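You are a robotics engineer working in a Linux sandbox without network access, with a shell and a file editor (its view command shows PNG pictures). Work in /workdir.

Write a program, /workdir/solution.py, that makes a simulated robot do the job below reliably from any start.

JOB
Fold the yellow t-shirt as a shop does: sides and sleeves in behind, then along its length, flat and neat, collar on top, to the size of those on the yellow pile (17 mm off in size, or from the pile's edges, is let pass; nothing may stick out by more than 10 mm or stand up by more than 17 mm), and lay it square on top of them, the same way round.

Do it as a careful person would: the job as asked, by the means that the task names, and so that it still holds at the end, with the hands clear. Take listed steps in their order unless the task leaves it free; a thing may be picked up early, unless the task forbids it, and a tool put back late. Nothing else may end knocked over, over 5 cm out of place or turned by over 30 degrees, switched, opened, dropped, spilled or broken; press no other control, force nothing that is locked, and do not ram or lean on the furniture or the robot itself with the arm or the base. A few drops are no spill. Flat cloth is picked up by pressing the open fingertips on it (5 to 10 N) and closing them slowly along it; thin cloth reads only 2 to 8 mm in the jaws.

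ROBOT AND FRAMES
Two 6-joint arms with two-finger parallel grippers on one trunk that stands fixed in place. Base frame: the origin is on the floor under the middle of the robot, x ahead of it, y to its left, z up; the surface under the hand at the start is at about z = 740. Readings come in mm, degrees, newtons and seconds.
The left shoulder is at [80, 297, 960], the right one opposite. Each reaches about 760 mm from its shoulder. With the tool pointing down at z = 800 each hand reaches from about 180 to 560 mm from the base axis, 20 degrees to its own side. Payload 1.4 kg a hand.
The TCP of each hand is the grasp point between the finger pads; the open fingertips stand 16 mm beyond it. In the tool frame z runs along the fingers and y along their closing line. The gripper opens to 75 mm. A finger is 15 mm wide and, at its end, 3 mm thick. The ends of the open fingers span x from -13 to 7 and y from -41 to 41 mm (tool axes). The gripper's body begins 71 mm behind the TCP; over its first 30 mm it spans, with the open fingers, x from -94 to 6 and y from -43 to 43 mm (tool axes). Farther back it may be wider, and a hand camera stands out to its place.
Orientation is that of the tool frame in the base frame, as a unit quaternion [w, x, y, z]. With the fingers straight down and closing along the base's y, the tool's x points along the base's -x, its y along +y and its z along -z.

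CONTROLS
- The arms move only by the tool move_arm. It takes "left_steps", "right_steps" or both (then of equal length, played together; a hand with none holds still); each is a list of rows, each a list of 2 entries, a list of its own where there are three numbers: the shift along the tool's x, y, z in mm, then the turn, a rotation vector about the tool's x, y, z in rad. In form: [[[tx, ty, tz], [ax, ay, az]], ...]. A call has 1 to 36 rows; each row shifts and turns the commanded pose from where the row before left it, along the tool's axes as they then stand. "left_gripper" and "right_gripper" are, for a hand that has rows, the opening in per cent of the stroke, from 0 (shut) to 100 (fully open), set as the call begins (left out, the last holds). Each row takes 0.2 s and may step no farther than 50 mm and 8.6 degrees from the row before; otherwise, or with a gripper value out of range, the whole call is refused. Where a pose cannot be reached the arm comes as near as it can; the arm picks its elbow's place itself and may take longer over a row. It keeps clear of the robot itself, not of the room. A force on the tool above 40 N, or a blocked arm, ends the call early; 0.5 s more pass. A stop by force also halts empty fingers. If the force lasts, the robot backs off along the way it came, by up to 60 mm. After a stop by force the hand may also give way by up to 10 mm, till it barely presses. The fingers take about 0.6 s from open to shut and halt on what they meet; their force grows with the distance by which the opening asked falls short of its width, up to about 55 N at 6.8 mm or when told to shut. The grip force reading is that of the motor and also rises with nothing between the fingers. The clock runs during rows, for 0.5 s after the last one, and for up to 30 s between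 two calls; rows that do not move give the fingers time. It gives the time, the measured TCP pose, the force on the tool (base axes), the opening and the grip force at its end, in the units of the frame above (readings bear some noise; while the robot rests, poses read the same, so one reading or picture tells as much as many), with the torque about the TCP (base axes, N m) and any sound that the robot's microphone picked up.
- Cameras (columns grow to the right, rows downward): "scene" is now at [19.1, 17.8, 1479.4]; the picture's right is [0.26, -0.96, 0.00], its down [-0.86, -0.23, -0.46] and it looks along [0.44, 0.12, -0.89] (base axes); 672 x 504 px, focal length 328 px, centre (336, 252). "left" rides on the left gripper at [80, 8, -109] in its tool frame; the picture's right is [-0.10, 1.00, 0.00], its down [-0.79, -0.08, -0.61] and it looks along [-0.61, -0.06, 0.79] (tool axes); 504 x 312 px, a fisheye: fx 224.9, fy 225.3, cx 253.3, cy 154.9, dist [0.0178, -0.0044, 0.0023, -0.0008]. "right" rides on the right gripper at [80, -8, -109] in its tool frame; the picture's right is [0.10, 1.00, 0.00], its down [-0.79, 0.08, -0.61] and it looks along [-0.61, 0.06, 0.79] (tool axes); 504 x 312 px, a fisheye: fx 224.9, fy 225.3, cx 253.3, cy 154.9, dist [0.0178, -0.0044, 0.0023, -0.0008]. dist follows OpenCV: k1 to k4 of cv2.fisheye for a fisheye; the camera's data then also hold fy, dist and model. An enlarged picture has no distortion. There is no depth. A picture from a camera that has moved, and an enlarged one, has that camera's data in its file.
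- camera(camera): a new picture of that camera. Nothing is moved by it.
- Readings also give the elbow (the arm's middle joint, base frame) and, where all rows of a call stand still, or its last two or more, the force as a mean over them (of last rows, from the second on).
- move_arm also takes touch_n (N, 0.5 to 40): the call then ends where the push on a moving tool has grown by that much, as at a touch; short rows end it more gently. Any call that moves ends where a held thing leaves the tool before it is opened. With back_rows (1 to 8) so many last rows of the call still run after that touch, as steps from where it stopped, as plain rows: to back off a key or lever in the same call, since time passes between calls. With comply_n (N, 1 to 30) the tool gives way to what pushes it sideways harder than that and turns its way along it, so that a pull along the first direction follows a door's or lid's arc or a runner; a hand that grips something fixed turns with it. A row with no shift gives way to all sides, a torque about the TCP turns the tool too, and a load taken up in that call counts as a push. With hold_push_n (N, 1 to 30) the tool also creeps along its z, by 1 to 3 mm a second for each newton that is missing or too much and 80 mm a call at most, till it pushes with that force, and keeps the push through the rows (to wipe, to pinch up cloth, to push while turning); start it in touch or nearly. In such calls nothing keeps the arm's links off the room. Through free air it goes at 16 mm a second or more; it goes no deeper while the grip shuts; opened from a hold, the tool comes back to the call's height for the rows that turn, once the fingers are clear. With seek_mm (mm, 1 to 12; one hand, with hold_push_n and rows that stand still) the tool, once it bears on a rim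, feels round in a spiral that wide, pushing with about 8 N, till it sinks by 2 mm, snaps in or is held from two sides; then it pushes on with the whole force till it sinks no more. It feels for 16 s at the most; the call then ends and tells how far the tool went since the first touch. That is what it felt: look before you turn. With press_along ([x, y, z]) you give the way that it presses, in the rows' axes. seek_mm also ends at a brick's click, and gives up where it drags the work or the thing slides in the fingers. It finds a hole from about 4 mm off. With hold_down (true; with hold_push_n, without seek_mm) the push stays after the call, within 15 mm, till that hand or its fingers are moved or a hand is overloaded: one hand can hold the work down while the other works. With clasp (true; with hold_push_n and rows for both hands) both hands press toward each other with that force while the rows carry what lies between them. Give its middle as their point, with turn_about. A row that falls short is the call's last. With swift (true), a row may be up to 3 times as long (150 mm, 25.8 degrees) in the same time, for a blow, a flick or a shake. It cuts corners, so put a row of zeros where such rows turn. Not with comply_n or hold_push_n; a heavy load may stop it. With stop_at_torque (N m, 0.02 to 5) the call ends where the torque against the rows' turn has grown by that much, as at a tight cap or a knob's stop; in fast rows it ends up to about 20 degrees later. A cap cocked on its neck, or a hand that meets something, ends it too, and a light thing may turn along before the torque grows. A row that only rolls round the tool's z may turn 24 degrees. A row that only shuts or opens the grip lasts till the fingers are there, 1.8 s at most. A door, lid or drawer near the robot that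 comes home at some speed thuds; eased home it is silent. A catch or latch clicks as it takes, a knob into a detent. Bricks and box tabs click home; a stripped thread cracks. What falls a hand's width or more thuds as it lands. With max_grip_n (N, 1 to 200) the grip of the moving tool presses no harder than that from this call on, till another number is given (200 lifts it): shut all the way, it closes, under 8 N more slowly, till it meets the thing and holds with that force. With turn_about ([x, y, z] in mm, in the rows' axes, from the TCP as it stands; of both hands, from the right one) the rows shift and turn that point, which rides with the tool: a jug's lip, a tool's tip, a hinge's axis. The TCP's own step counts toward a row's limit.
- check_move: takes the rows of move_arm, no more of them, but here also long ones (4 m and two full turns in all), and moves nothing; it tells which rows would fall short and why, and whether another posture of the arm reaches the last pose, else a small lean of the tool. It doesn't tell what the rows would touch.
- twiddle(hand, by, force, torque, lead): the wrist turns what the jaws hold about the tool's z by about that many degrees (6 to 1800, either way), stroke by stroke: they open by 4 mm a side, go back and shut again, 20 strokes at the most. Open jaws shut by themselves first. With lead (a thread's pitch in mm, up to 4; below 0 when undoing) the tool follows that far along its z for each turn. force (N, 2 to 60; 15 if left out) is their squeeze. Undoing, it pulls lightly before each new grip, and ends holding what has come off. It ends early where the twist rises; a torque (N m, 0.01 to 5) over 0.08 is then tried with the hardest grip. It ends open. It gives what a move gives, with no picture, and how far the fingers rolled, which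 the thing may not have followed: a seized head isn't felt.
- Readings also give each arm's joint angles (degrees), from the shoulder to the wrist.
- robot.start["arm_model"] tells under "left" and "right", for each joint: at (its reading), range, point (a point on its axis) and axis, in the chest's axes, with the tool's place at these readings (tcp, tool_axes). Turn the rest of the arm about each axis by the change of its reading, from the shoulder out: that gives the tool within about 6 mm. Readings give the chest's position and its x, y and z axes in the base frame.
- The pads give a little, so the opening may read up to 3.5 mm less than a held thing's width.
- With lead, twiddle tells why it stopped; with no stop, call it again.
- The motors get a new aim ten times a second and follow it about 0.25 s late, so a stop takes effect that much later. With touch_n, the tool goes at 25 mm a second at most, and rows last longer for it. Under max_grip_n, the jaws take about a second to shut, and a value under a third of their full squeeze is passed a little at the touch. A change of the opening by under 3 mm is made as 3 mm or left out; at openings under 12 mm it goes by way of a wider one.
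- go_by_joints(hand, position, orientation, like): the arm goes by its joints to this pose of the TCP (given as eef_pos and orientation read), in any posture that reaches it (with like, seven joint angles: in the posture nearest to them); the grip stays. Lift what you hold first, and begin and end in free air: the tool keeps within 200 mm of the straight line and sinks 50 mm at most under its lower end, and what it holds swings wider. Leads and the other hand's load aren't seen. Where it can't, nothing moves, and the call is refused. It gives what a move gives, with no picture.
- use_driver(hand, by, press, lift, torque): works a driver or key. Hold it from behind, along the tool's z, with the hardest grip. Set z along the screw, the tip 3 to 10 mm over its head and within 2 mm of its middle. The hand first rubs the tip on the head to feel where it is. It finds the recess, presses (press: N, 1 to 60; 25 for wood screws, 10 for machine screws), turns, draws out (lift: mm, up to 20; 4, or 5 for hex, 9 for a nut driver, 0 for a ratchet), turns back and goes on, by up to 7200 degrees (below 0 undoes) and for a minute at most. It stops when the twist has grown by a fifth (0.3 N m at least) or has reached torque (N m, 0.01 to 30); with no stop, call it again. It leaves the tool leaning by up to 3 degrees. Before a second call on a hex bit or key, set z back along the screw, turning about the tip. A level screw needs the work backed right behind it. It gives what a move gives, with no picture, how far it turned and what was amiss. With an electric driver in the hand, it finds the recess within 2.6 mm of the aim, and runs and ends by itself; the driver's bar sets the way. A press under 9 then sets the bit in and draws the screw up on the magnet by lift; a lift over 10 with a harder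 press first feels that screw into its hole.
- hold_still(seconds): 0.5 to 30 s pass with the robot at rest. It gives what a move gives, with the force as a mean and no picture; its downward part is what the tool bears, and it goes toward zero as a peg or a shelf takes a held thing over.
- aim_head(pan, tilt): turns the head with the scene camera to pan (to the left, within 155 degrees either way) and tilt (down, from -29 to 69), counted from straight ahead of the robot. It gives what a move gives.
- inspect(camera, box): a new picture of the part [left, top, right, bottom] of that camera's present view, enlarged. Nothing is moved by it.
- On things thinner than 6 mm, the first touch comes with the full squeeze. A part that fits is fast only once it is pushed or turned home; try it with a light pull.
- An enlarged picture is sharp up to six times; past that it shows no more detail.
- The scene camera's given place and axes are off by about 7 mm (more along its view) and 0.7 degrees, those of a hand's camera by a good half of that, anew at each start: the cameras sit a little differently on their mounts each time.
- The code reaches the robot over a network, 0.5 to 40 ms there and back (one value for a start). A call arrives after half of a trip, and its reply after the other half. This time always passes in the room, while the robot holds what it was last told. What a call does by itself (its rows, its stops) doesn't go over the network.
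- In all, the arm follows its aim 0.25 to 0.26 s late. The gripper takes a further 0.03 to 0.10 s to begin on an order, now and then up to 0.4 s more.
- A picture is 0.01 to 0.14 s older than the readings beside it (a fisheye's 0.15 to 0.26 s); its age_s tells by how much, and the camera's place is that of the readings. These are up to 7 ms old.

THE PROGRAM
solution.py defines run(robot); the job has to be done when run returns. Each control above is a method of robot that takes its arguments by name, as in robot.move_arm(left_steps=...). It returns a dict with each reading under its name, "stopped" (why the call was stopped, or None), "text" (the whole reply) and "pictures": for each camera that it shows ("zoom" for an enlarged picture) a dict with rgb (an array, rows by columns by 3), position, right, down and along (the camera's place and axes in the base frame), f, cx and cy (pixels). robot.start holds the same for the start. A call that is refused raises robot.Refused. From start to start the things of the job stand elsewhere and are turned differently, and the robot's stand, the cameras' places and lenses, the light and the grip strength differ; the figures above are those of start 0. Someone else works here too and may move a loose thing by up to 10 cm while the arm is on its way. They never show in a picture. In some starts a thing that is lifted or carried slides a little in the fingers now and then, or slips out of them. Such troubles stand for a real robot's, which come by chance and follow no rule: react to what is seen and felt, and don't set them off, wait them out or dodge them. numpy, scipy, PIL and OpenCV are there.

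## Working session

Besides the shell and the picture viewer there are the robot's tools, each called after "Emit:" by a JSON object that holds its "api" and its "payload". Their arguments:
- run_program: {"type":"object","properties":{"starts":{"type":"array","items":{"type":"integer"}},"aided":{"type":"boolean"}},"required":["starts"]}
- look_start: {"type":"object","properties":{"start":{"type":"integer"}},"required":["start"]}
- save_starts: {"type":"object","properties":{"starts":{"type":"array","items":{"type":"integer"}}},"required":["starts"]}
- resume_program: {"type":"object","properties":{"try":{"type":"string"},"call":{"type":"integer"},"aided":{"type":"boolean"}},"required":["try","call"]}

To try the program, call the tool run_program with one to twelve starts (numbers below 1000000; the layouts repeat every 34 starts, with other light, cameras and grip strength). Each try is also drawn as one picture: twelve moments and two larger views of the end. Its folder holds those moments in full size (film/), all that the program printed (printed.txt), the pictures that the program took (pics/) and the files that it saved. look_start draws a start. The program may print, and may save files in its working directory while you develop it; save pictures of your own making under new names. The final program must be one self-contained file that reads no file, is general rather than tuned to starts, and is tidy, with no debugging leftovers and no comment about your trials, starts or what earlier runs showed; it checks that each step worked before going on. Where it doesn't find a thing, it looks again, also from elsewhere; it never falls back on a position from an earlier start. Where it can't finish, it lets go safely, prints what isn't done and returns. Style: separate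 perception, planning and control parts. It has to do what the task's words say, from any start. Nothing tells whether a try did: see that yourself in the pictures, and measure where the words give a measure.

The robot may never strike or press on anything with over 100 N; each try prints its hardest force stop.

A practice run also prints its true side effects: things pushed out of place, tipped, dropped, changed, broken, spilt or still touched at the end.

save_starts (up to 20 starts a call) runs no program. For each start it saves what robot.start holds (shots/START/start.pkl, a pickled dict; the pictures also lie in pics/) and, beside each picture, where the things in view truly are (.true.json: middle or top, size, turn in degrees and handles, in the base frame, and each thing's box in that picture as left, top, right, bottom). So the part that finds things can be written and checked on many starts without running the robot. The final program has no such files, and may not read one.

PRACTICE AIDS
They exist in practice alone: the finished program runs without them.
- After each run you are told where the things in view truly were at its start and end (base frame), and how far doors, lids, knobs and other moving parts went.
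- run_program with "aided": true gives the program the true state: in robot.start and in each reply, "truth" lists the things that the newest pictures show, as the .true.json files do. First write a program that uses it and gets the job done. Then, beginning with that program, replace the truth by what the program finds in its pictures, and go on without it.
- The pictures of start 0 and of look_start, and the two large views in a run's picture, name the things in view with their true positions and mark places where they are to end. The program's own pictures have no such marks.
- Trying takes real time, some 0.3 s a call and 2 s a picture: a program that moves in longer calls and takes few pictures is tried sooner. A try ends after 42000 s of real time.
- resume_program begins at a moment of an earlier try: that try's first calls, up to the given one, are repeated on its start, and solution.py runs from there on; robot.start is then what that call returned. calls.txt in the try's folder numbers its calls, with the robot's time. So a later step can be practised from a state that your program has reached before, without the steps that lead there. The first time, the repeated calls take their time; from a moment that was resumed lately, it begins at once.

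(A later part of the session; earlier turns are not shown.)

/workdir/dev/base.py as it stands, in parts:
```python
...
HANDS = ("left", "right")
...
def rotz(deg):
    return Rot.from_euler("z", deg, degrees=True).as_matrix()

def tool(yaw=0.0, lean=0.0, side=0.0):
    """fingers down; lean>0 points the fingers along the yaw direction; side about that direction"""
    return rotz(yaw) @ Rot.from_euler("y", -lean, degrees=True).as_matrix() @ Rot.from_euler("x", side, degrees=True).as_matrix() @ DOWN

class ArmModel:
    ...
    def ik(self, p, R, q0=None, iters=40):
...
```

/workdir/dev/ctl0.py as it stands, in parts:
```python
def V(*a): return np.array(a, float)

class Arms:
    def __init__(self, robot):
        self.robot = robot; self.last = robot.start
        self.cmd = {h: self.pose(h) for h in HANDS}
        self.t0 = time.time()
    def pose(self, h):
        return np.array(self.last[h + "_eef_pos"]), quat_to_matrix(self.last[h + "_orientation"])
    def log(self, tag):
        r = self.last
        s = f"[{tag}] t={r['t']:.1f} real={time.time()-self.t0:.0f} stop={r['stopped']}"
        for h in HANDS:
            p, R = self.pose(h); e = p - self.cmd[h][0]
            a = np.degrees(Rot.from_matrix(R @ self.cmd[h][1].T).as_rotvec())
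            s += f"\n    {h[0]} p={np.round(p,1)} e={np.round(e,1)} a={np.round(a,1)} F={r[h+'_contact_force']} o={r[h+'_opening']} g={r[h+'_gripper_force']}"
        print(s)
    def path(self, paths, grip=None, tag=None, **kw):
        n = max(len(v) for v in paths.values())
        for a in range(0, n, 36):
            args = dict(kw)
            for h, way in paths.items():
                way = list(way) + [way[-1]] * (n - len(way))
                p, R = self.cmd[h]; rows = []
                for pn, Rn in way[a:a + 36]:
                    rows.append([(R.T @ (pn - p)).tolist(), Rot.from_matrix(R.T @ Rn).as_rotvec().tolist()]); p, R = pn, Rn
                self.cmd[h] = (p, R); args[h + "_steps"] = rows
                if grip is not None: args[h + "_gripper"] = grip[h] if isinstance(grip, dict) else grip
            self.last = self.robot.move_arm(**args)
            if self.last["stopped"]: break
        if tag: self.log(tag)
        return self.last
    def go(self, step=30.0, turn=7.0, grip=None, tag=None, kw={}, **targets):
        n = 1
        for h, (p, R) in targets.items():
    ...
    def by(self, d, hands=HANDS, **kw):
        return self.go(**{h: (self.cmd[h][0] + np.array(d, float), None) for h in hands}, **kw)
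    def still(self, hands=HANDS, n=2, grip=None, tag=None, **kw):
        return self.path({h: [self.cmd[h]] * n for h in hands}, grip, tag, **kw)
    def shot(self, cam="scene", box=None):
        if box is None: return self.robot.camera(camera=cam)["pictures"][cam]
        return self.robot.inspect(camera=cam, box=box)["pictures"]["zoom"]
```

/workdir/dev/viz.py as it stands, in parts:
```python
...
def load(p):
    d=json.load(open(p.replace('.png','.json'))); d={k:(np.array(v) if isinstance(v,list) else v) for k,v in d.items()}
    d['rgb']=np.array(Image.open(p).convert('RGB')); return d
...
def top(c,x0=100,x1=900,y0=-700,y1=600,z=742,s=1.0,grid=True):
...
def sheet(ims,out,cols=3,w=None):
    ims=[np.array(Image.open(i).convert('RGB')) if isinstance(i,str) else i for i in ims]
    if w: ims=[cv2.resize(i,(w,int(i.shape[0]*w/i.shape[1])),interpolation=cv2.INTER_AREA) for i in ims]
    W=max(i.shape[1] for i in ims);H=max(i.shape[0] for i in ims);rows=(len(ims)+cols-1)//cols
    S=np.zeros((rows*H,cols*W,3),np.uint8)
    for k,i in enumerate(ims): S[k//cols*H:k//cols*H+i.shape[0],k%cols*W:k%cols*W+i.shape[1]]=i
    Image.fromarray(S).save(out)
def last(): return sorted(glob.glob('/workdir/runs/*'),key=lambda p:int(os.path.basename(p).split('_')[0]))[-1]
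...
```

View /tmp/a.png

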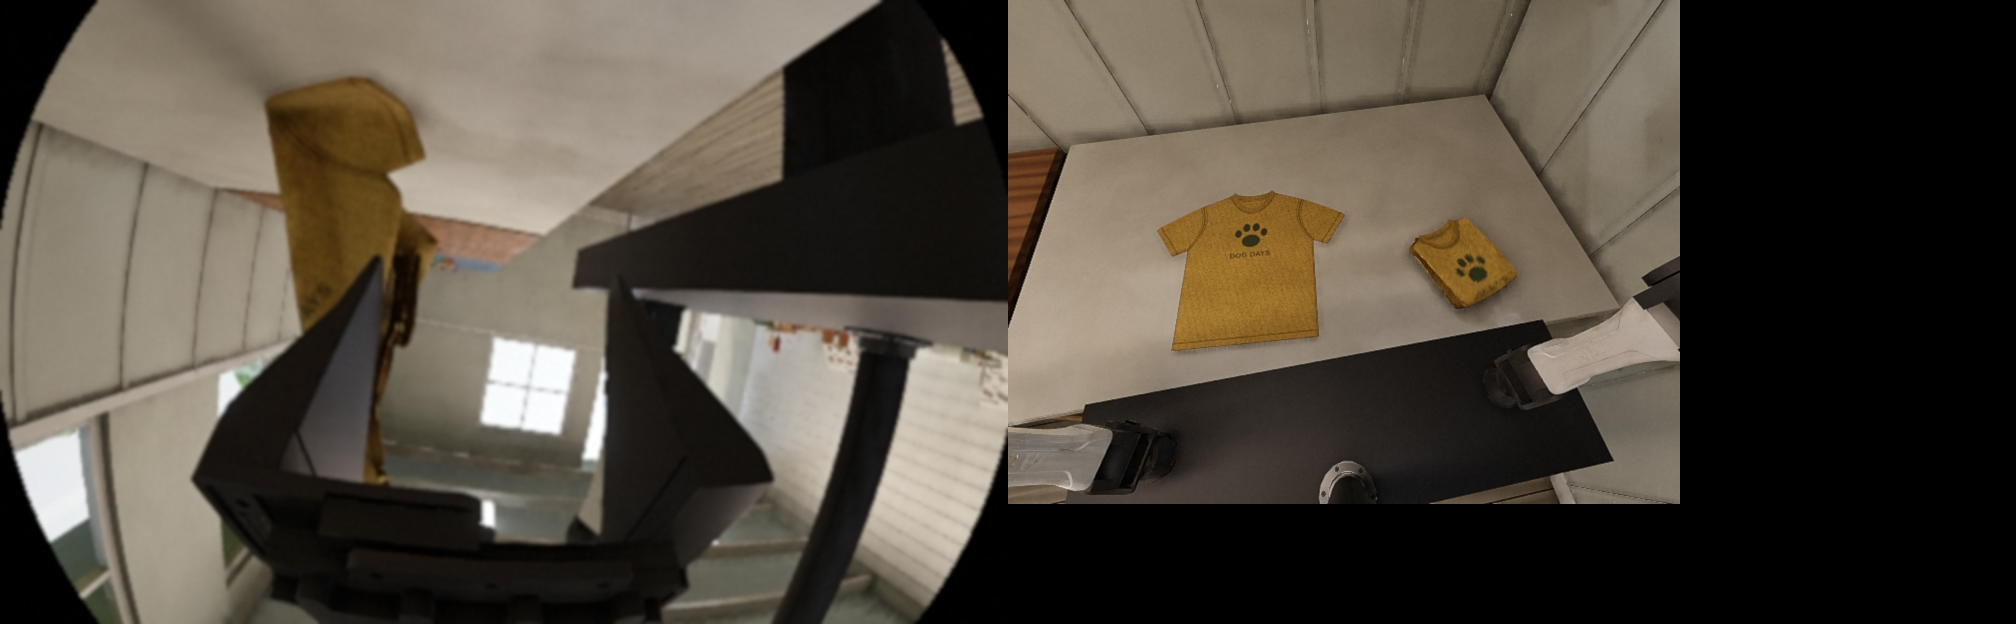

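```bash
cd /workdir/dev; cat >> viz.py <<'EOF'
def ray(c,u,v):
    x=(u-c['cx'])/c['f']; y=(v-c['cy'])/c.get('fy',c['f'])
    if c.get('model')=='fisheye':
        td=np.hypot(x,y); th=td; k=c['dist']
        for _ in range(8): th=td/(1+k[0]*th**2+k[1]*th**4+k[2]*th**6+k[3]*th**8)
        d=np.array([x/td*np.sin(th),y/td*np.sin(th),np.cos(th)])
    else: d=np.array([x,y,1.])
    d=d[0]*c['right']+d[1]*c['down']+d[2]*c['along']; return d/np.linalg.norm(d)
def tri(obs):
    A=np.zeros((3,3));b=np.zeros(3)
    for c,u,v in obs:
        d=ray(c,u,v);M=np.eye(3)-np.outer(d,d);A+=M;b+=M@c['position']
    return np.linalg.solve(A,b)
def onplane(c,u,v,z):
    d=ray(c,u,v); return c['position']+d*(z-c['position'][2])/d[2]
EOF
python3 -c "
from viz import *
h=load('../runs/005_start0/pics/040_right.png');s=load('../runs/004_start0/pics/004_scene.png')
p=tri([(h,575/2,288/2),(s,78,404)]);print(p)
for z in (840,860,880): print(z,onplane(s,78,404,z),onplane(s,535,320,z),onplane(s,605,460,z))
d=ray(h,578/2,250/2);print(h['position']+d*(p[1]-h['position'][1])/d[1])
"
python3 - <<'EOF'
import sys; sys.path.insert(0,'/workdir/dev')
from viz import *
ims=[]
for s in range(34):
    c=load(f'/workdir/shots/{s}/pics/000_scene.png'); i=top(c,0,1100,-900,900,s=6,grid=False)
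    cv2.line(i,(0,int((1100-170)/6)),(300,int((1100-170)/6)),(255,0,0)); cv2.putText(i,str(s),(3,14),0,.5,(255,255,0)); ims.append(i)
sheet(ims,'/tmp/a.png',6)
EOF
```

```text
[162.46365641 407.38974747 879.7285611 ]
840 [160.71181128 430.42996168 840.        ] [ 163.35179813 -444.52771835  840.        ] [ -79.36860123 -445.87138693  840.        ]
860 [156.44685217 416.64848427 860.        ] [ 159.00466045 -431.07315902  860.        ] [ -76.1602401  -432.37500134  860.        ]
880 [152.18189307 402.86700687 880.        ] [ 154.65752276 -417.6185997   880.        ] [ -72.95187897 -418.87861576  880.        ]
[175.45008277 407.38974747 823.61559653]
```

View /tmp/a.png

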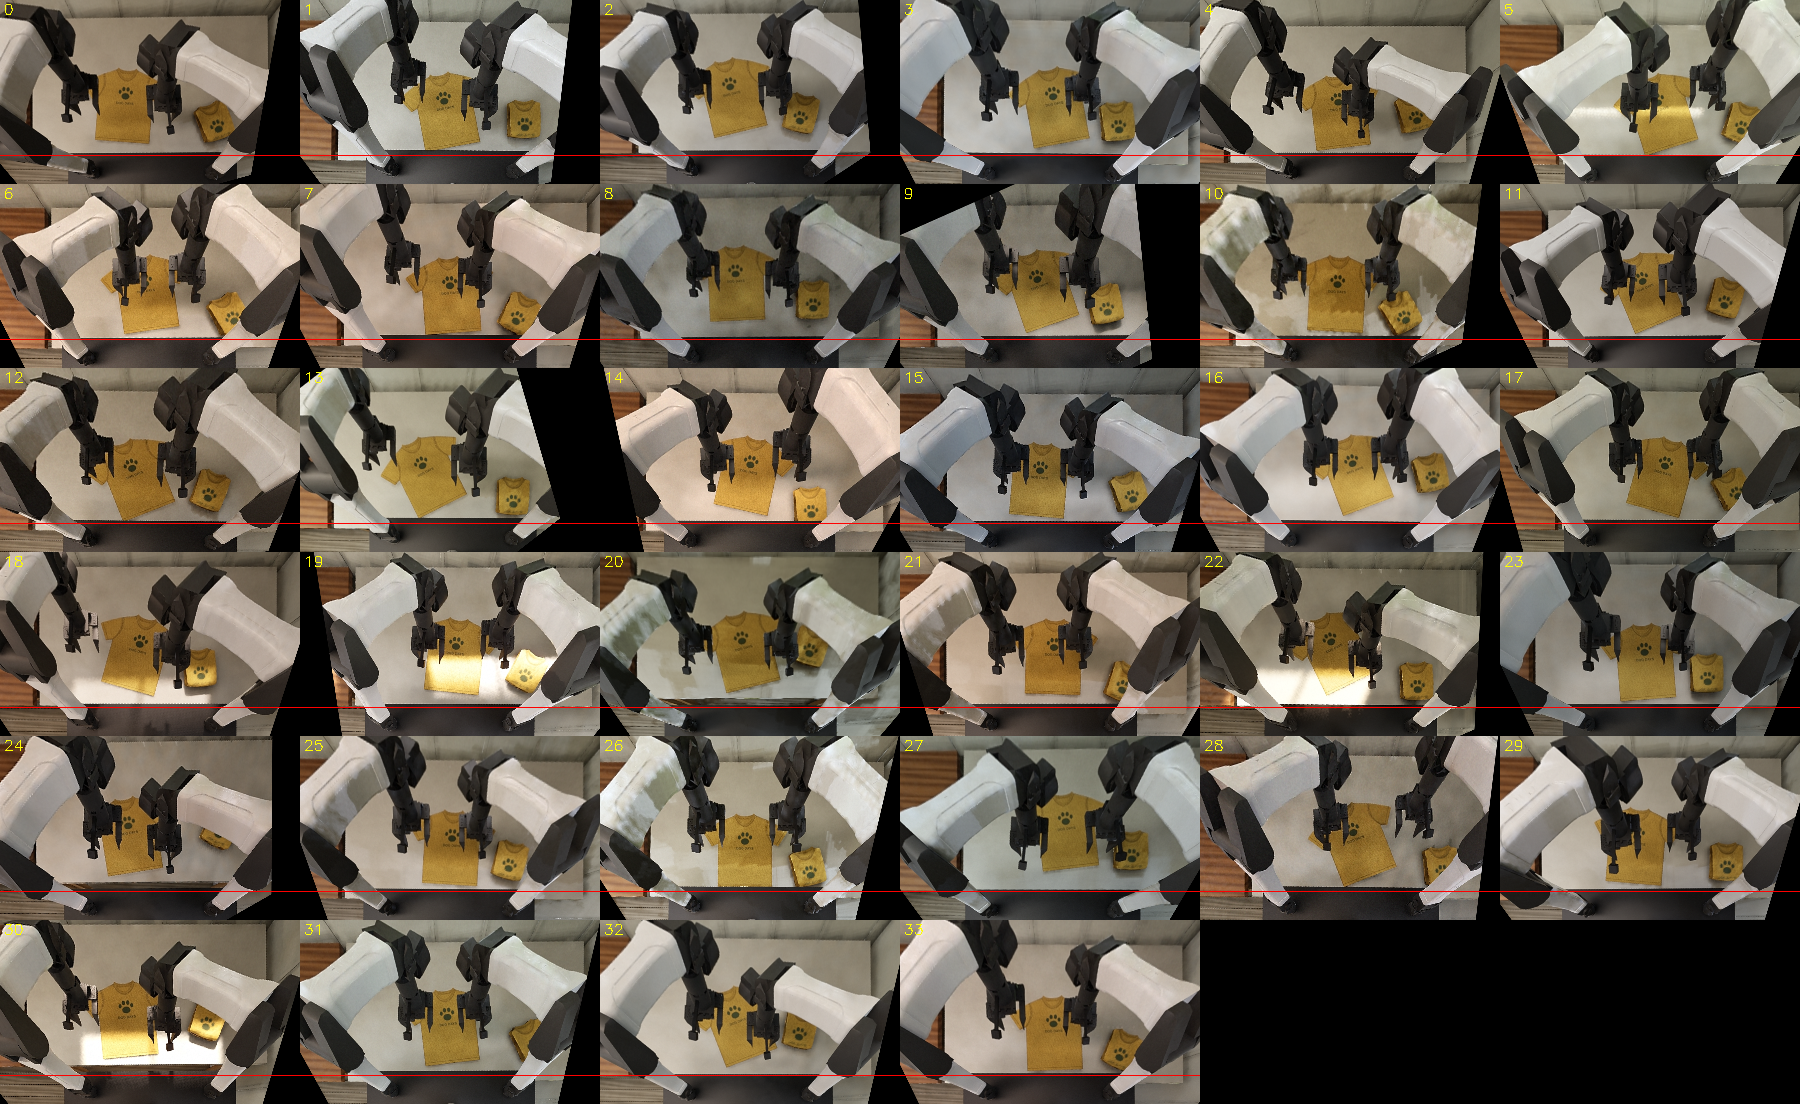

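```bash
cd /workdir/dev
python3 - <<'EOF'
s=open('ctl0.py').read()
s=s.replace('''            if self.last["stopped"]: break
''','''            if self.last["stopped"]:
                print("STOP", self.last["stopped"])
                for h in paths: self.cmd[h] = self.pose(h)
                break
''')
s=s.replace('''        for h in HANDS:
            p, R = self.pose(h); e''','''        for h in HANDS:
            if not self.verbose: break
            p, R = self.pose(h); e''').replace("self.t0 = time.time()","self.t0 = time.time(); self.verbose = True")
s+='''
TIP = V(-3, 0, 16)
def tcp_for(tip, R):
    return np.array(tip, float) - R @ TIP + V(0, 0, 7 * abs(R[2, 0]))
def tip_of(p, R):
    return p + R @ TIP - V(0, 0, 7 * abs(R[2, 0]))

def pinch(A, spots, opening, push=7.0, z0=741):
    """spots: hand -> (xy, R); hands are already hovering"""
    tg = {h: tcp_for([*xy, z0], R) for h, (xy, R) in spots.items()}
    A.go(**{h: (tg[h] + V(0, 0, 14), spots[h][1]) for h in spots}, step=12, grip=opening / 0.75, tag="hover")
    e = {h: A.pose(h)[0] - A.cmd[h][0] for h in spots}
    A.go(**{h: (tg[h] - e[h] - V(0, 0, push), None) for h in spots}, step=12, tag="press")
    for h in spots: A.shot(h)
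    A.still(hands=list(spots), n=1, grip=0, tag="close")
    for h in spots: A.shot(h)
    return {h: tg[h] - e[h] for h in spots}

def frame(robot):
    t = [x for x in robot.start["truth"] if "own_corners" in x][0]
    c = np.array(t["own_corners"])[:, :2]; o = (c[0] + c[1]) / 2; u = np.array(t["neck"][:2]) - o; u /= np.linalg.norm(u)
    return o, u, V(-u[1], u[0])
'''
open('ctl0.py','w').write(s)
EOF
cat > p3.py <<'EOF'
def run(robot):
    A=Arms(robot); o,u,v=frame(robot); ang=np.degrees(np.arctan2(u[1],u[0]))
    robot.aim_head(pan=0,tilt=60)
    box=[170,150,510,405]
    wide=o[1]>0
    op=40 if wide else 26
    S=lambda a,b:o+a*u+b*v
    spots={'left':(S(400,94),tool(ang,35)),'right':(S(16,94),tool(ang,-20))}
    A.go(right=(V(300,-100,900),tool(0,-20)),left=(V(450,250,920),tool(0,30)),grip=op/.75)
    A.go(**{h:(tcp_for([*xy,800],R),R) for h,(xy,R) in spots.items()},tag='above')
    base=pinch(A,spots,op)
    U=V(*u,0);W=V(*v,0);Z=V(0,0,1)
    top={'left':base['left']-135*W+175*Z-14*U,'right':base['right']-75*W+100*Z}
    A.go(left=(top['left'],tool(ang-15,48)),right=(top['right'],None),step=25,tag='top')
    A.shot('scene',box);A.shot('left');A.shot('right')
    A.go(**{h:(base[h]+12*Z+12*W,spots[h][1]) for h in HANDS},step=20,tag='laid')
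    A.shot('scene',box);A.shot('left');A.shot('right')
    A.still(n=1,grip=35,tag='open')
    A.by(50*Z+25*W,step=25,tag='off')
    A.go(left=(V(350,400,950),tool(20,10)),right=(V(300,-300,950),tool(0,0)),step=45,tag='park')
    A.shot('scene',box)
    robot.hold_still(seconds=1);A.log('rest')
EOF
cat base.py ctl0.py p3.py > ../solution.py
```

```text
(no output)
```

Emit:
{"api": "run_program", "payload": {"starts": [26,33,25], "aided": true}}

```text
start 26: the program ran to its end; ended at 22 s after 23 calls; force stops 0; side effects: none; picture: runs/006_start26/film.png
truly, at the start (base frame, mm): yellow t-shirt middle [425.0, 43.0, 742.0], its own corners (two of the hem, then the upper outer ends) [[193.0, 208.0, 742.0], [195.0, -125.0, 742.0], [541.0, -208.0, 743.0], [538.0, 296.0, 743.0]], the middle of its top edge [628.0, 44.0, 742.0], 100% lying open; folded yellow t-shirt middle [308.0, -332.0, 771.0], turned -76.0 degrees; folded yellow t-shirt middle [318.0, -320.0, 750.0], turned -79.0 degrees
truly, at the end (base frame, mm): yellow t-shirt middle [424.0, 39.0, 745.0], its own corners (two of the hem, then the upper outer ends) [[195.0, 117.0, 742.0], [193.0, -100.0, 743.0], [541.0, -183.0, 742.0], [561.0, 79.0, 741.0]], the middle of its top edge [621.0, 71.0, 742.0], 79% lying open; folded yellow t-shirt middle [308.0, -332.0, 771.0], turned -76.0 degrees; folded yellow t-shirt middle [318.0, -320.0, 750.0], turned -79.0 degrees
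[above] t=5.4 real=8 stop=None
    l p=[574.2 140.7 819.7] e=[-7.6  3.   4.3] a=[-0.1  1.3 -1.1] F=[-3.9, 1.9, 0.2] o=40.0 g=0.0
    r p=[218.9 138.7 823.1] e=[6.8 3.1 4.6] a=[ 1.9 -2.3  1.1] F=[-2.9, -3.8, 0.3] o=40.0 g=0.1
[hover] t=6.8 real=11 stop=None
    l p=[584.9 137.9 787. ] e=[ 3.1  0.2 16.6] a=[-0.5 -0.3 -0.7] F=[1.3, 0.2, 0.4] o=40.0 g=0.1
    r p=[214.9 136.6 788.5] e=[ 2.8  1.  15. ] a=[ 0.5 -1.6  0.6] F=[0.2, 0.8, 1.3] o=40.0 g=0.1
[press] t=8.1 real=25 stop=None
    l p=[589.4 135.6 761. ] e=[10.7 -2.  28.2] a=[-0.8 -1.8 -0.7] F=[-1.8, 0.3, 6.2] o=40.0 g=0.1
    r p=[214.5 138.5 766.4] e=[ 5.2  3.9 29. ] a=[ 1.1 -0.8  0.2] F=[3.5, 0.8, 8.5] o=40.0 g=0.1
[close] t=9.1 real=60 stop=None
    l p=[591.1 134.1 761.3] e=[12.4 -3.5 28.5] a=[-1.1 -2.3 -0.7] F=[-2.6, 0.8, 5.7] o=2.9 g=60.0
    r p=[211.6 136.3 765.9] e=[ 2.3  1.7 28.5] a=[ 1.1  0.6 -0.2] F=[3.7, 1.7, 8.4] o=2.2 g=59.9
[top] t=11.9 real=124 stop=None
    l p=[563.5   5.5 887.9] e=[ -2.    3.  -26.9] a=[-0.   2.8  0.5] F=[-0.5, 0.6, -3.1] o=2.9 g=60.3
    r p=[207.9  65.4 835.9] e=[-1.9  5.8 -8.5] a=[ 0.1  0.7 -0.9] F=[2.0, 3.4, -0.1] o=2.2 g=60.0
[laid] t=14.9 real=194 stop=None
    l p=[582.1 145.9 767.5] e=[ 3.4 -3.7 15.7] a=[ 0.5 -1.1 -0.9] F=[-0.8, 0.1, 2.3] o=2.9 g=59.6
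    r p=[214.4 148.8 770.4] e=[ 5.1  2.2 14. ] a=[ 1.4 -0.5  0.1] F=[-1.2, -5.7, 2.2] o=2.2 g=60.4
[open] t=16.0 real=220 stop=None
    l p=[582.4 146.4 767.4] e=[ 3.7 -3.2 15.6] a=[ 0.5 -1.3 -0.8] F=[0.1, -1.1, 0.6] o=25.9 g=0.0
    r p=[213.7 150.  770.5] e=[ 4.4  3.4 14.1] a=[ 1.4 -0.7  0.2] F=[-2.2, -5.5, 1.3] o=26.2 g=0.2
[off] t=17.1 real=246 stop=None
    l p=[584.2 173.5 789.6] e=[  5.7  -1.1 -12.2] a=[ 0.3 -0.7  0.9] F=[2.3, -0.5, -0.7] o=25.9 g=0.0
    r p=[212.6 164.5 796.2] e=[  3.5  -7.1 -10.2] a=[ 2.1 -1.1  0.2] F=[-0.1, -1.6, 0.1] o=26.2 g=0.1
[park] t=20.1 real=273 stop=None
    l p=[354.7 400.7 938.8] e=[  4.7   0.7 -11.2] a=[0.8 0.7 1. ] F=[0.0, -0.1, -2.7] o=25.9 g=0.1
    r p=[ 295.8 -307.3  921.6] e=[ -4.2  -7.3 -28.4] a=[ 1.1  0.7 -2.7] F=[-0.2, 0.6, -0.8] o=26.2 g=0.1
[rest] t=20.1 real=277 stop=None
    l p=[354.7 400.7 938.8] e=[  4.7   0.7 -11.2] a=[0.8 0.7 1. ] F=[0.0, -0.1, -2.7] o=25.9 g=0.1
    r p=[ 295.8 -307.3  921.6] e=[ -4.2  -7.3 -28.4] a=[ 1.1  0.7 -2.7] F=[-0.2, 0.6, -0.8] o=26.2 g=0.1

start 33: the program ran to its end; ended at 22 s after 23 calls; force stops 0; side effects: none; picture: runs/006_start33/film.png
truly, at the start (base frame, mm): yellow t-shirt middle [438.0, -26.0, 742.0], its own corners (two of the hem, then the upper outer ends) [[201.0, 133.0, 742.0], [213.0, -200.0, 742.0], [562.0, -274.0, 743.0], [544.0, 230.0, 743.0]], the middle of its top edge [641.0, -19.0, 742.0], 100% lying open; folded yellow t-shirt middle [321.0, -425.0, 771.0], turned -114.0 degrees; folded yellow t-shirt middle [330.0, -420.0, 750.0], turned -116.0 degrees
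truly, at the end (base frame, mm): yellow t-shirt middle [436.0, -33.0, 745.0], its own corners (two of the hem, then the upper outer ends) [[202.0, 37.0, 742.0], [213.0, -182.0, 742.0], [564.0, -249.0, 742.0], [556.0, -6.0, 741.0]], the middle of its top edge [633.0, 8.0, 742.0], 80% lying open; folded yellow t-shirt middle [321.0, -425.0, 771.0], turned -114.0 degrees; folded yellow t-shirt middle [330.0, -420.0, 750.0], turned -116.0 degrees
[above] t=5.5 real=8 stop=None
    l p=[593.7  68.4 823.9] e=[ 1.7 -5.   8.5] a=[-1.5 -1.1 -1.6] F=[-3.6, 2.4, -0.7] o=25.9 g=0.1
    r p=[221.2  54.  823.5] e=[-1.3 -7.1  5. ] a=[-0.8 -0.5  0.9] F=[-2.3, -3.3, 0.7] o=26.2 g=0.1
[hover] t=6.8 real=11 stop=None
    l p=[592.1  70.4 786.5] e=[ 0.1 -3.  16.1] a=[-0.8 -0.2 -1.3] F=[0.8, -0.2, 0.8] o=25.9 g=0.0
    r p=[226.8  62.6 785.3] e=[ 4.3  1.5 11.8] a=[ 0.5 -1.3  0.7] F=[-0.3, 0.3, 1.3] o=26.2 g=0.0
[press] t=8.2 real=22 stop=None
    l p=[596.2  70.3 755.6] e=[ 4.3 -6.1 22.3] a=[-1.1 -0.9 -1.1] F=[-1.0, 0.5, 3.2] o=25.9 g=0.5
    r p=[225.1  62.8 760.3] e=[ 6.9  3.3 19.7] a=[ 0.7 -1.2  0.6] F=[2.6, 0.2, 5.1] o=26.2 g=0.2
[close] t=9.6 real=62 stop=None
    l p=[596.7  70.1 755.4] e=[ 4.8 -6.3 22.1] a=[-1.  -1.1 -0.9] F=[-0.7, -0.9, 3.0] o=1.9 g=54.3
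    r p=[223.4  63.4 760.2] e=[ 5.2  3.9 19.6] a=[ 1.  -0.6  0.5] F=[1.6, -0.5, 5.4] o=2.4 g=44.0
[top] t=12.3 real=114 stop=None
    l p=[580.2 -59.7 886. ] e=[ -2.2  -0.7 -29.3] a=[-0.2  2.2 -0.2] F=[-0.9, -0.7, -2.2] o=1.9 g=53.7
    r p=[221.7  -6.5 842.5] e=[ 1.   8.9 -5.1] a=[ 0.8 -0.2 -0.9] F=[0.9, 1.9, -1.7] o=2.4 g=44.3
[laid] t=15.3 real=170 stop=None
    l p=[590.   88.4 767. ] e=[-1.5 -0.  14.7] a=[ 1.1 -0.3 -0.6] F=[-0.2, -1.0, 1.1] o=1.9 g=53.8
    r p=[219.6  65.8 768.4] e=[ 1.8 -5.7  8.8] a=[-0.1 -0.8  0.7] F=[-1.8, -3.9, 0.9] o=2.4 g=44.5
[open] t=16.4 real=195 stop=None
    l p=[590.2  88.1 766.9] e=[-1.3 -0.3 14.6] a=[ 1.  -0.3 -0.8] F=[-2.8, 1.4, 0.4] o=25.9 g=0.1
    r p=[218.2  66.8 768.3] e=[ 0.4 -4.7  8.7] a=[-0.1 -0.8  0.8] F=[-2.9, -3.0, 1.4] o=26.4 g=0.1
[off] t=17.5 real=215 stop=None
    l p=[598.  111.1 792. ] e=[  7.3  -2.3 -10.3] a=[ 0.3 -0.9  0.9] F=[3.5, -1.8, -0.2] o=25.9 g=0.0
    r p=[222.6  96.2 809.9] e=[ 5.6 -0.3  0.3] a=[ 1.3 -2.   0.7] F=[-1.6, -2.3, 0.2] o=26.4 g=0.1
[park] t=20.2 real=225 stop=None
    l p=[348.3 401.3 936.9] e=[ -1.7   1.3 -13.1] a=[0.9 1.3 1. ] F=[-0.8, -0.4, -2.7] o=25.9 g=0.1
    r p=[ 300.6 -292.1  938.2] e=[  0.6   7.9 -11.8] a=[ 0.8  1.5 -1.7] F=[0.2, 0.4, -1.7] o=26.4 g=0.1
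[rest] t=20.2 real=229 stop=None
    l p=[348.3 401.3 936.9] e=[ -1.7   1.3 -13.1] a=[0.9 1.3 1. ] F=[-0.8, -0.4, -2.7] o=25.9 g=0.1
    r p=[ 300.6 -292.1  938.2] e=[  0.6   7.9 -11.8] a=[ 0.8  1.5 -1.7] F=[0.2, 0.4, -1.7] o=26.4 g=0.1

start 25: the program ran to its end; ended at 22 s after 23 calls; force stops 0; side effects: none; picture: runs/006_start25/film.png
truly, at the start (base frame, mm): yellow t-shirt middle [446.0, -9.0, 742.0], its own corners (two of the hem, then the upper outer ends) [[224.0, 169.0, 742.0], [206.0, -163.0, 742.0], [547.0, -267.0, 743.0], [574.0, 237.0, 743.0]], the middle of its top edge [649.0, -20.0, 742.0], 100% lying open; folded yellow t-shirt middle [354.0, -352.0, 771.0], turned -104.0 degrees; folded yellow t-shirt middle [364.0, -353.0, 750.0], turned -106.0 degrees
truly, at the end (base frame, mm): yellow t-shirt middle [445.0, -11.0, 745.0], its own corners (two of the hem, then the upper outer ends) [[219.0, 61.0, 742.0], [208.0, -136.0, 743.0], [551.0, -237.0, 742.0], [582.0, 45.0, 741.0]], the middle of its top edge [646.0, 12.0, 742.0], 78% lying open; folded yellow t-shirt middle [354.0, -352.0, 771.0], turned -104.0 degrees; folded yellow t-shirt middle [364.0, -353.0, 750.0], turned -106.0 degrees
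[above] t=5.6 real=8 stop=None
    l p=[610.1  74.1 825.9] e=[ 2.3 -2.2 10.5] a=[-1.4 -1.5 -1. ] F=[-5.4, 2.5, 0.6] o=40.0 g=0.1
    r p=[239.9  91.4 823.5] e=[ 1.3 -4.5  5. ] a=[ 0.3 -1.1  1.6] F=[-3.1, -4.0, 0.3] o=40.0 g=0.2
[hover] t=6.9 real=10 stop=None
    l p=[611.8  73.8 790.9] e=[ 4.  -2.5 20.5] a=[-1.  -0.9 -0.8] F=[0.2, -0.4, 0.9] o=40.0 g=0.1
    r p=[242.8  97.2 786.3] e=[ 4.2  1.3 12.8] a=[ 0.6 -1.2  0.9] F=[-0.1, -0.3, 0.5] o=40.0 g=0.3
[press] t=8.2 real=22 stop=None
    l p=[613.   73.6 760.5] e=[ 9.2 -5.2 31.6] a=[-1.3 -1.7 -0.7] F=[-0.3, -0.2, 5.6] o=40.0 g=0.0
    r p=[240.   97.7 763.7] e=[ 5.6  3.1 24.1] a=[ 1.1 -1.   1. ] F=[1.9, -1.2, 5.3] o=40.0 g=0.1
[close] t=9.2 real=52 stop=None
    l p=[616.2  73.1 760.3] e=[12.4 -5.7 31.4] a=[-1.5 -2.8 -0.5] F=[0.4, 0.9, 6.1] o=2.9 g=54.5
    r p=[239.3  99.8 763.9] e=[ 4.9  5.2 24.3] a=[ 1.6 -0.6  0.5] F=[3.1, 0.6, 7.5] o=3.2 g=53.6
[top] t=11.8 real=114 stop=None
    l p=[579.3 -54.4 878.2] e=[ -3.4   0.8 -32.7] a=[-0.1  2.6  0.6] F=[-0.1, 0.2, -2.2] o=2.9 g=54.3
    r p=[230.7  27.1 838.3] e=[ 0.3  7.4 -8.3] a=[ 0.3  0.4 -1. ] F=[2.5, 2.4, -0.5] o=3.2 g=53.7
[laid] t=14.6 real=186 stop=None
    l p=[605.9  87.7 763.7] e=[ 1.5 -3.1 15.8] a=[ 0.7 -0.9 -0.9] F=[-2.0, 0.4, 1.9] o=2.9 g=53.7
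    r p=[238.7 104.6 768.3] e=[ 3.7 -1.9  9.7] a=[ 1.  -0.9  0.4] F=[-1.9, -3.4, 0.9] o=3.2 g=54.6
[open] t=16.1 real=223 stop=None
    l p=[606.2  87.7 763.6] e=[ 1.8 -3.1 15.7] a=[ 0.7 -0.9 -0.8] F=[-3.5, 1.5, 1.1] o=25.8 g=0.0
    r p=[239.3 104.5 768.9] e=[ 4.3 -2.  10.3] a=[ 1.1 -0.9  0.2] F=[1.1, 1.5, -0.3] o=26.1 g=0.1
[off] t=17.3 real=250 stop=None
    l p=[610.9 113.  786.3] e=[  5.2  -2.8 -11.6] a=[ 0.4 -0.5  1.1] F=[5.4, -1.9, -0.7] o=25.8 g=0.0
    r p=[242.6 132.7 817.1] e=[6.2 1.2 8.5] a=[ 1.9 -1.7  0.5] F=[-3.2, -5.1, 0.2] o=26.1 g=0.1
[park] t=20.2 real=270 stop=None
    l p=[349.  401.1 939.7] e=[ -1.    1.1 -10.3] a=[0.6 1.3 1. ] F=[0.1, 0.6, -1.0] o=25.8 g=0.1
    r p=[ 297.  -298.1  941.6] e=[-3.   1.9 -8.4] a=[ 0.3  1.6 -1.4] F=[0.3, 0.6, -1.6] o=26.1 g=0.0
[rest] t=20.2 real=274 stop=None
    l p=[349.  401.1 939.7] e=[ -1.    1.1 -10.3] a=[0.6 1.3 1. ] F=[0.1, 0.6, -1.0] o=25.8 g=0.1
    r p=[ 297.  -298.1  941.6] e=[-3.   1.9 -8.4] a=[ 0.3  1.6 -1.4] F=[0.3, 0.6, -1.6] o=26.1 g=0.0
```

```bash
cd /workdir/dev; ls -l --time-style=full-iso ../runs/*/printed.txt | cut -c30-; for r in $(ls -d ../runs/* | tail -3); do grep -v "^    " $r/printed.txt; done
```

```text
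 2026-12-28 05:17:36.321647422 +0000 ../runs/004_start0/printed.txt
 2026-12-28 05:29:26.006730441 +0000 ../runs/005_start0/printed.txt
 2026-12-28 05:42:23.083945476 +0000 ../runs/006_start25/printed.txt
 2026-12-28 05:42:27.860462469 +0000 ../runs/006_start26/printed.txt
 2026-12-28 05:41:39.196301810 +0000 ../runs/006_start33/printed.txt
[above] t=5.6 real=8 stop=None
[hover] t=6.9 real=10 stop=None
[press] t=8.2 real=22 stop=None
[close] t=9.2 real=52 stop=None
[top] t=11.8 real=114 stop=None
[laid] t=14.6 real=186 stop=None
[open] t=16.1 real=223 stop=None
[off] t=17.3 real=250 stop=None
[park] t=20.2 real=270 stop=None
[rest] t=20.2 real=274 stop=None
[above] t=5.4 real=8 stop=None
[hover] t=6.8 real=11 stop=None
[press] t=8.1 real=25 stop=None
[close] t=9.1 real=60 stop=None
[top] t=11.9 real=124 stop=None
[laid] t=14.9 real=194 stop=None
[open] t=16.0 real=220 stop=None
[off] t=17.1 real=246 stop=None
[park] t=20.1 real=273 stop=None
[rest] t=20.1 real=277 stop=None
[above] t=5.5 real=8 stop=None
[hover] t=6.8 real=11 stop=None
[press] t=8.2 real=22 stop=None
[close] t=9.6 real=62 stop=None
[top] t=12.3 real=114 stop=None
[laid] t=15.3 real=170 stop=None
[open] t=16.4 real=195 stop=None
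[off] t=17.5 real=215 stop=None
[park] t=20.2 real=225 stop=None
[rest] t=20.2 real=229 stop=None
```

```bash
cd /workdir/dev; python3 - <<'EOF'
from viz import *
ims=[]
for s in (26,33,25):
    fs=sorted(glob.glob(f'../runs/006_start{s}/pics/*zoom.png')); ims+=fs
sheet(ims,'/tmp/a.png',3,600)
fs=[f for f in sorted(glob.glob('../runs/006_start26/pics/*t.png')) if '000_' not in f]
sheet(fs,'/tmp/b.png',4,450)
EOF
```

```text
(no output)
```

View /tmp/a.png

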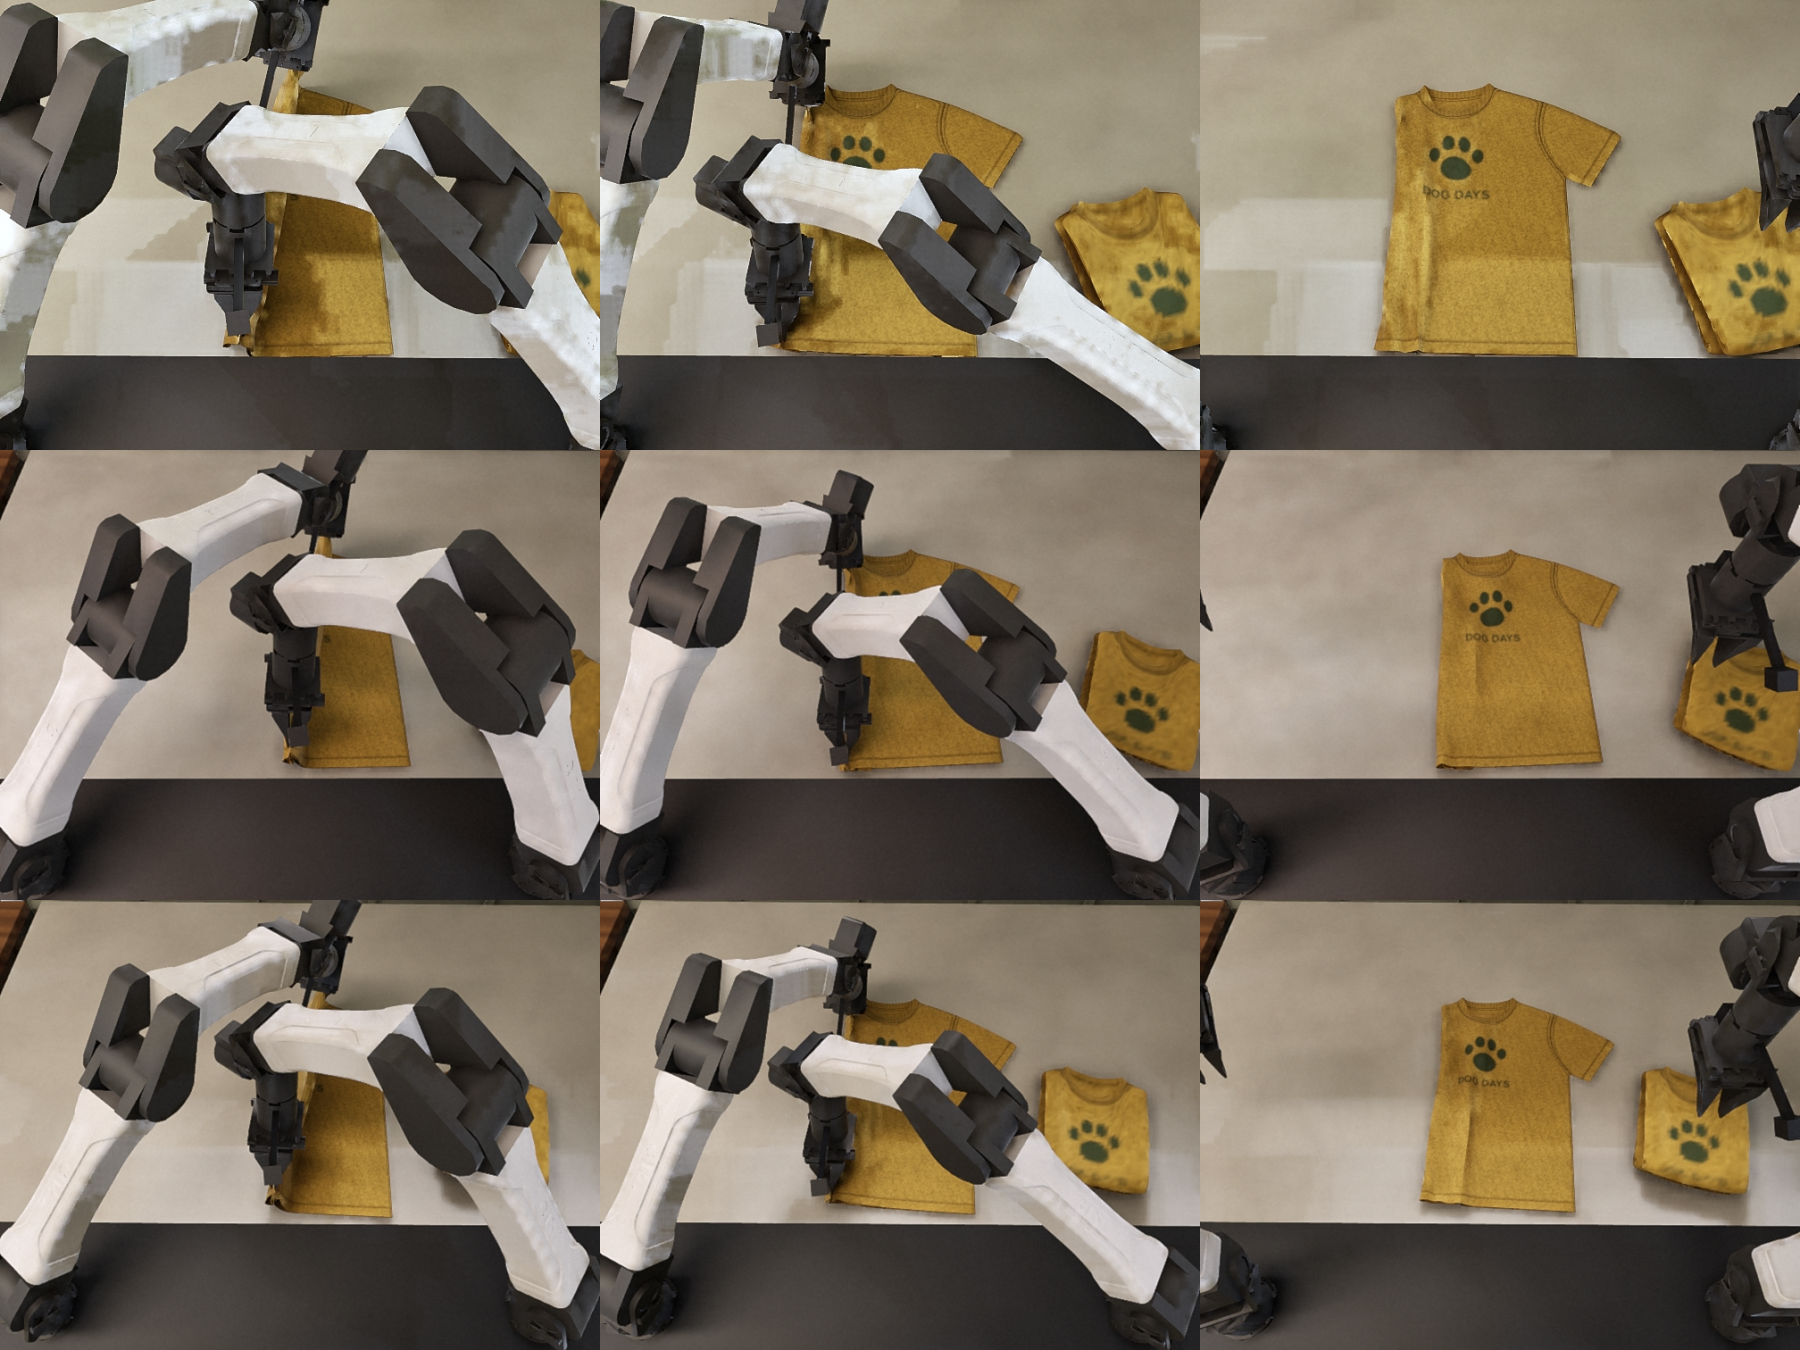

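View /tmp/b.png

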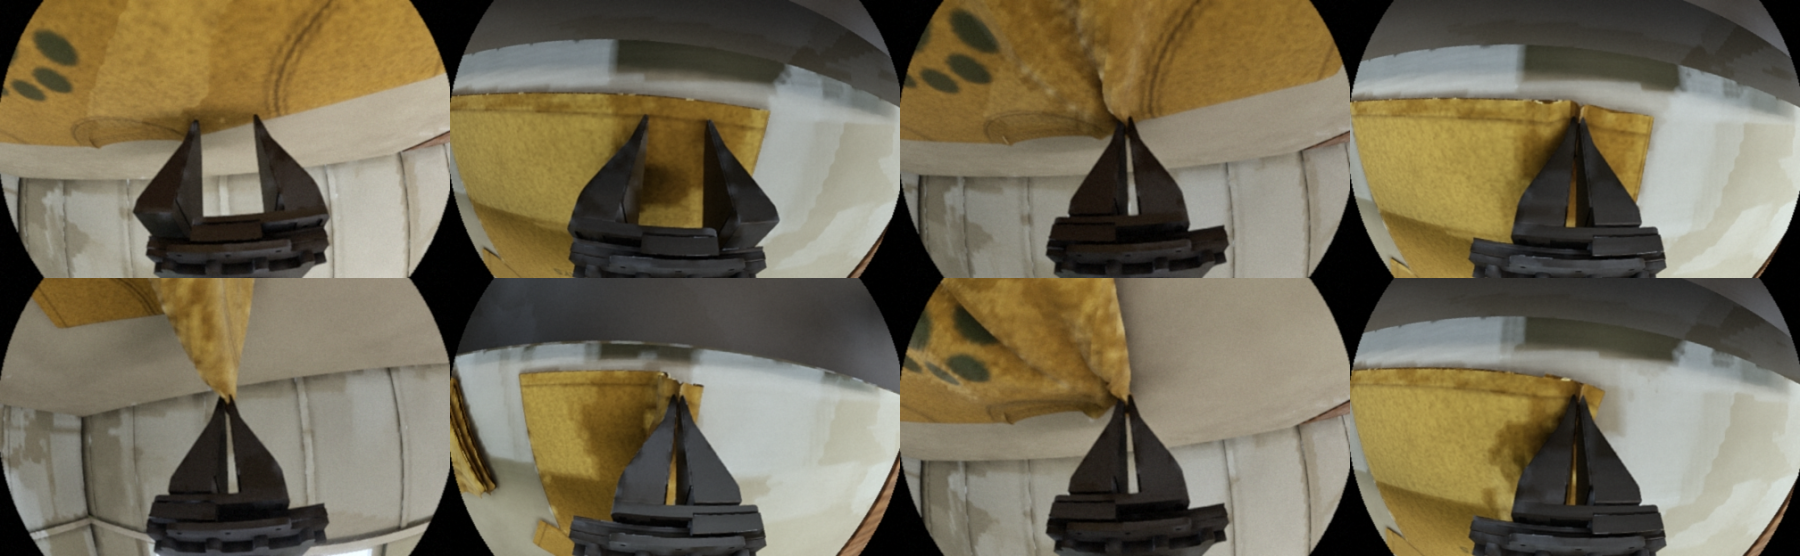

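```bash
cd /workdir/dev
cat > p4.py <<'EOF'
import pickle, os
def run(robot):
    A=Arms(robot); o,u,v=frame(robot); rng=np.random.default_rng(int(abs(o[0]*7+o[1])))
    M={h:ArmModel(robot.start,h) for h in HANDS}; D=[]; pics=[]
    def rec(kind,prev):
        D.append(dict(kind=kind,prev=prev,cmd=dict(A.cmd),r={k:x for k,x in A.last.items() if k not in('pictures','text','truth')}))
    for i in range(22):
        tg={}
        for h,sg in (('left',1),('right',-1)):
            while True:
                p=V(rng.uniform(280,640),sg*rng.uniform(130,330),rng.uniform(830,960)); az=np.degrees(np.arctan2(p[1]-sg*300,p[0]-60))
                R=tool(az+rng.uniform(-20,20),rng.uniform(-10,40))@rotz(rng.uniform(-60,60)*(i%2))
                q,e=M[h].ik(p,R)
                if e<1 and np.all(q>M[h].range[:,0]+.15) and np.all(q<M[h].range[:,1]-.15) and q[2]>.4: break
            tg[h]=(p,R)
        prev=dict(A.cmd); A.go(step=rng.uniform(15,45),**tg); rec('long',prev)
        prev=dict(A.cmd); A.still(n=1); rec('still',prev)
        for h in HANDS: pics.append((len(D)-1,h,A.shot(h)))
        for k in range(2):
            d=rng.normal(size=3); d*=rng.uniform(5,30)/np.linalg.norm(d)
            prev=dict(A.cmd); A.by(d,step=10); rec('short',prev)
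    pickle.dump((D,pics,{k:x for k,x in robot.start.items() if k!='pictures'}),open('data.pkl','wb'))
    print(os.getcwd(), round(time.time()-A.t0))
EOF
cat base.py ctl0.py p4.py > ../solution.py
```

```text
(no output)
```

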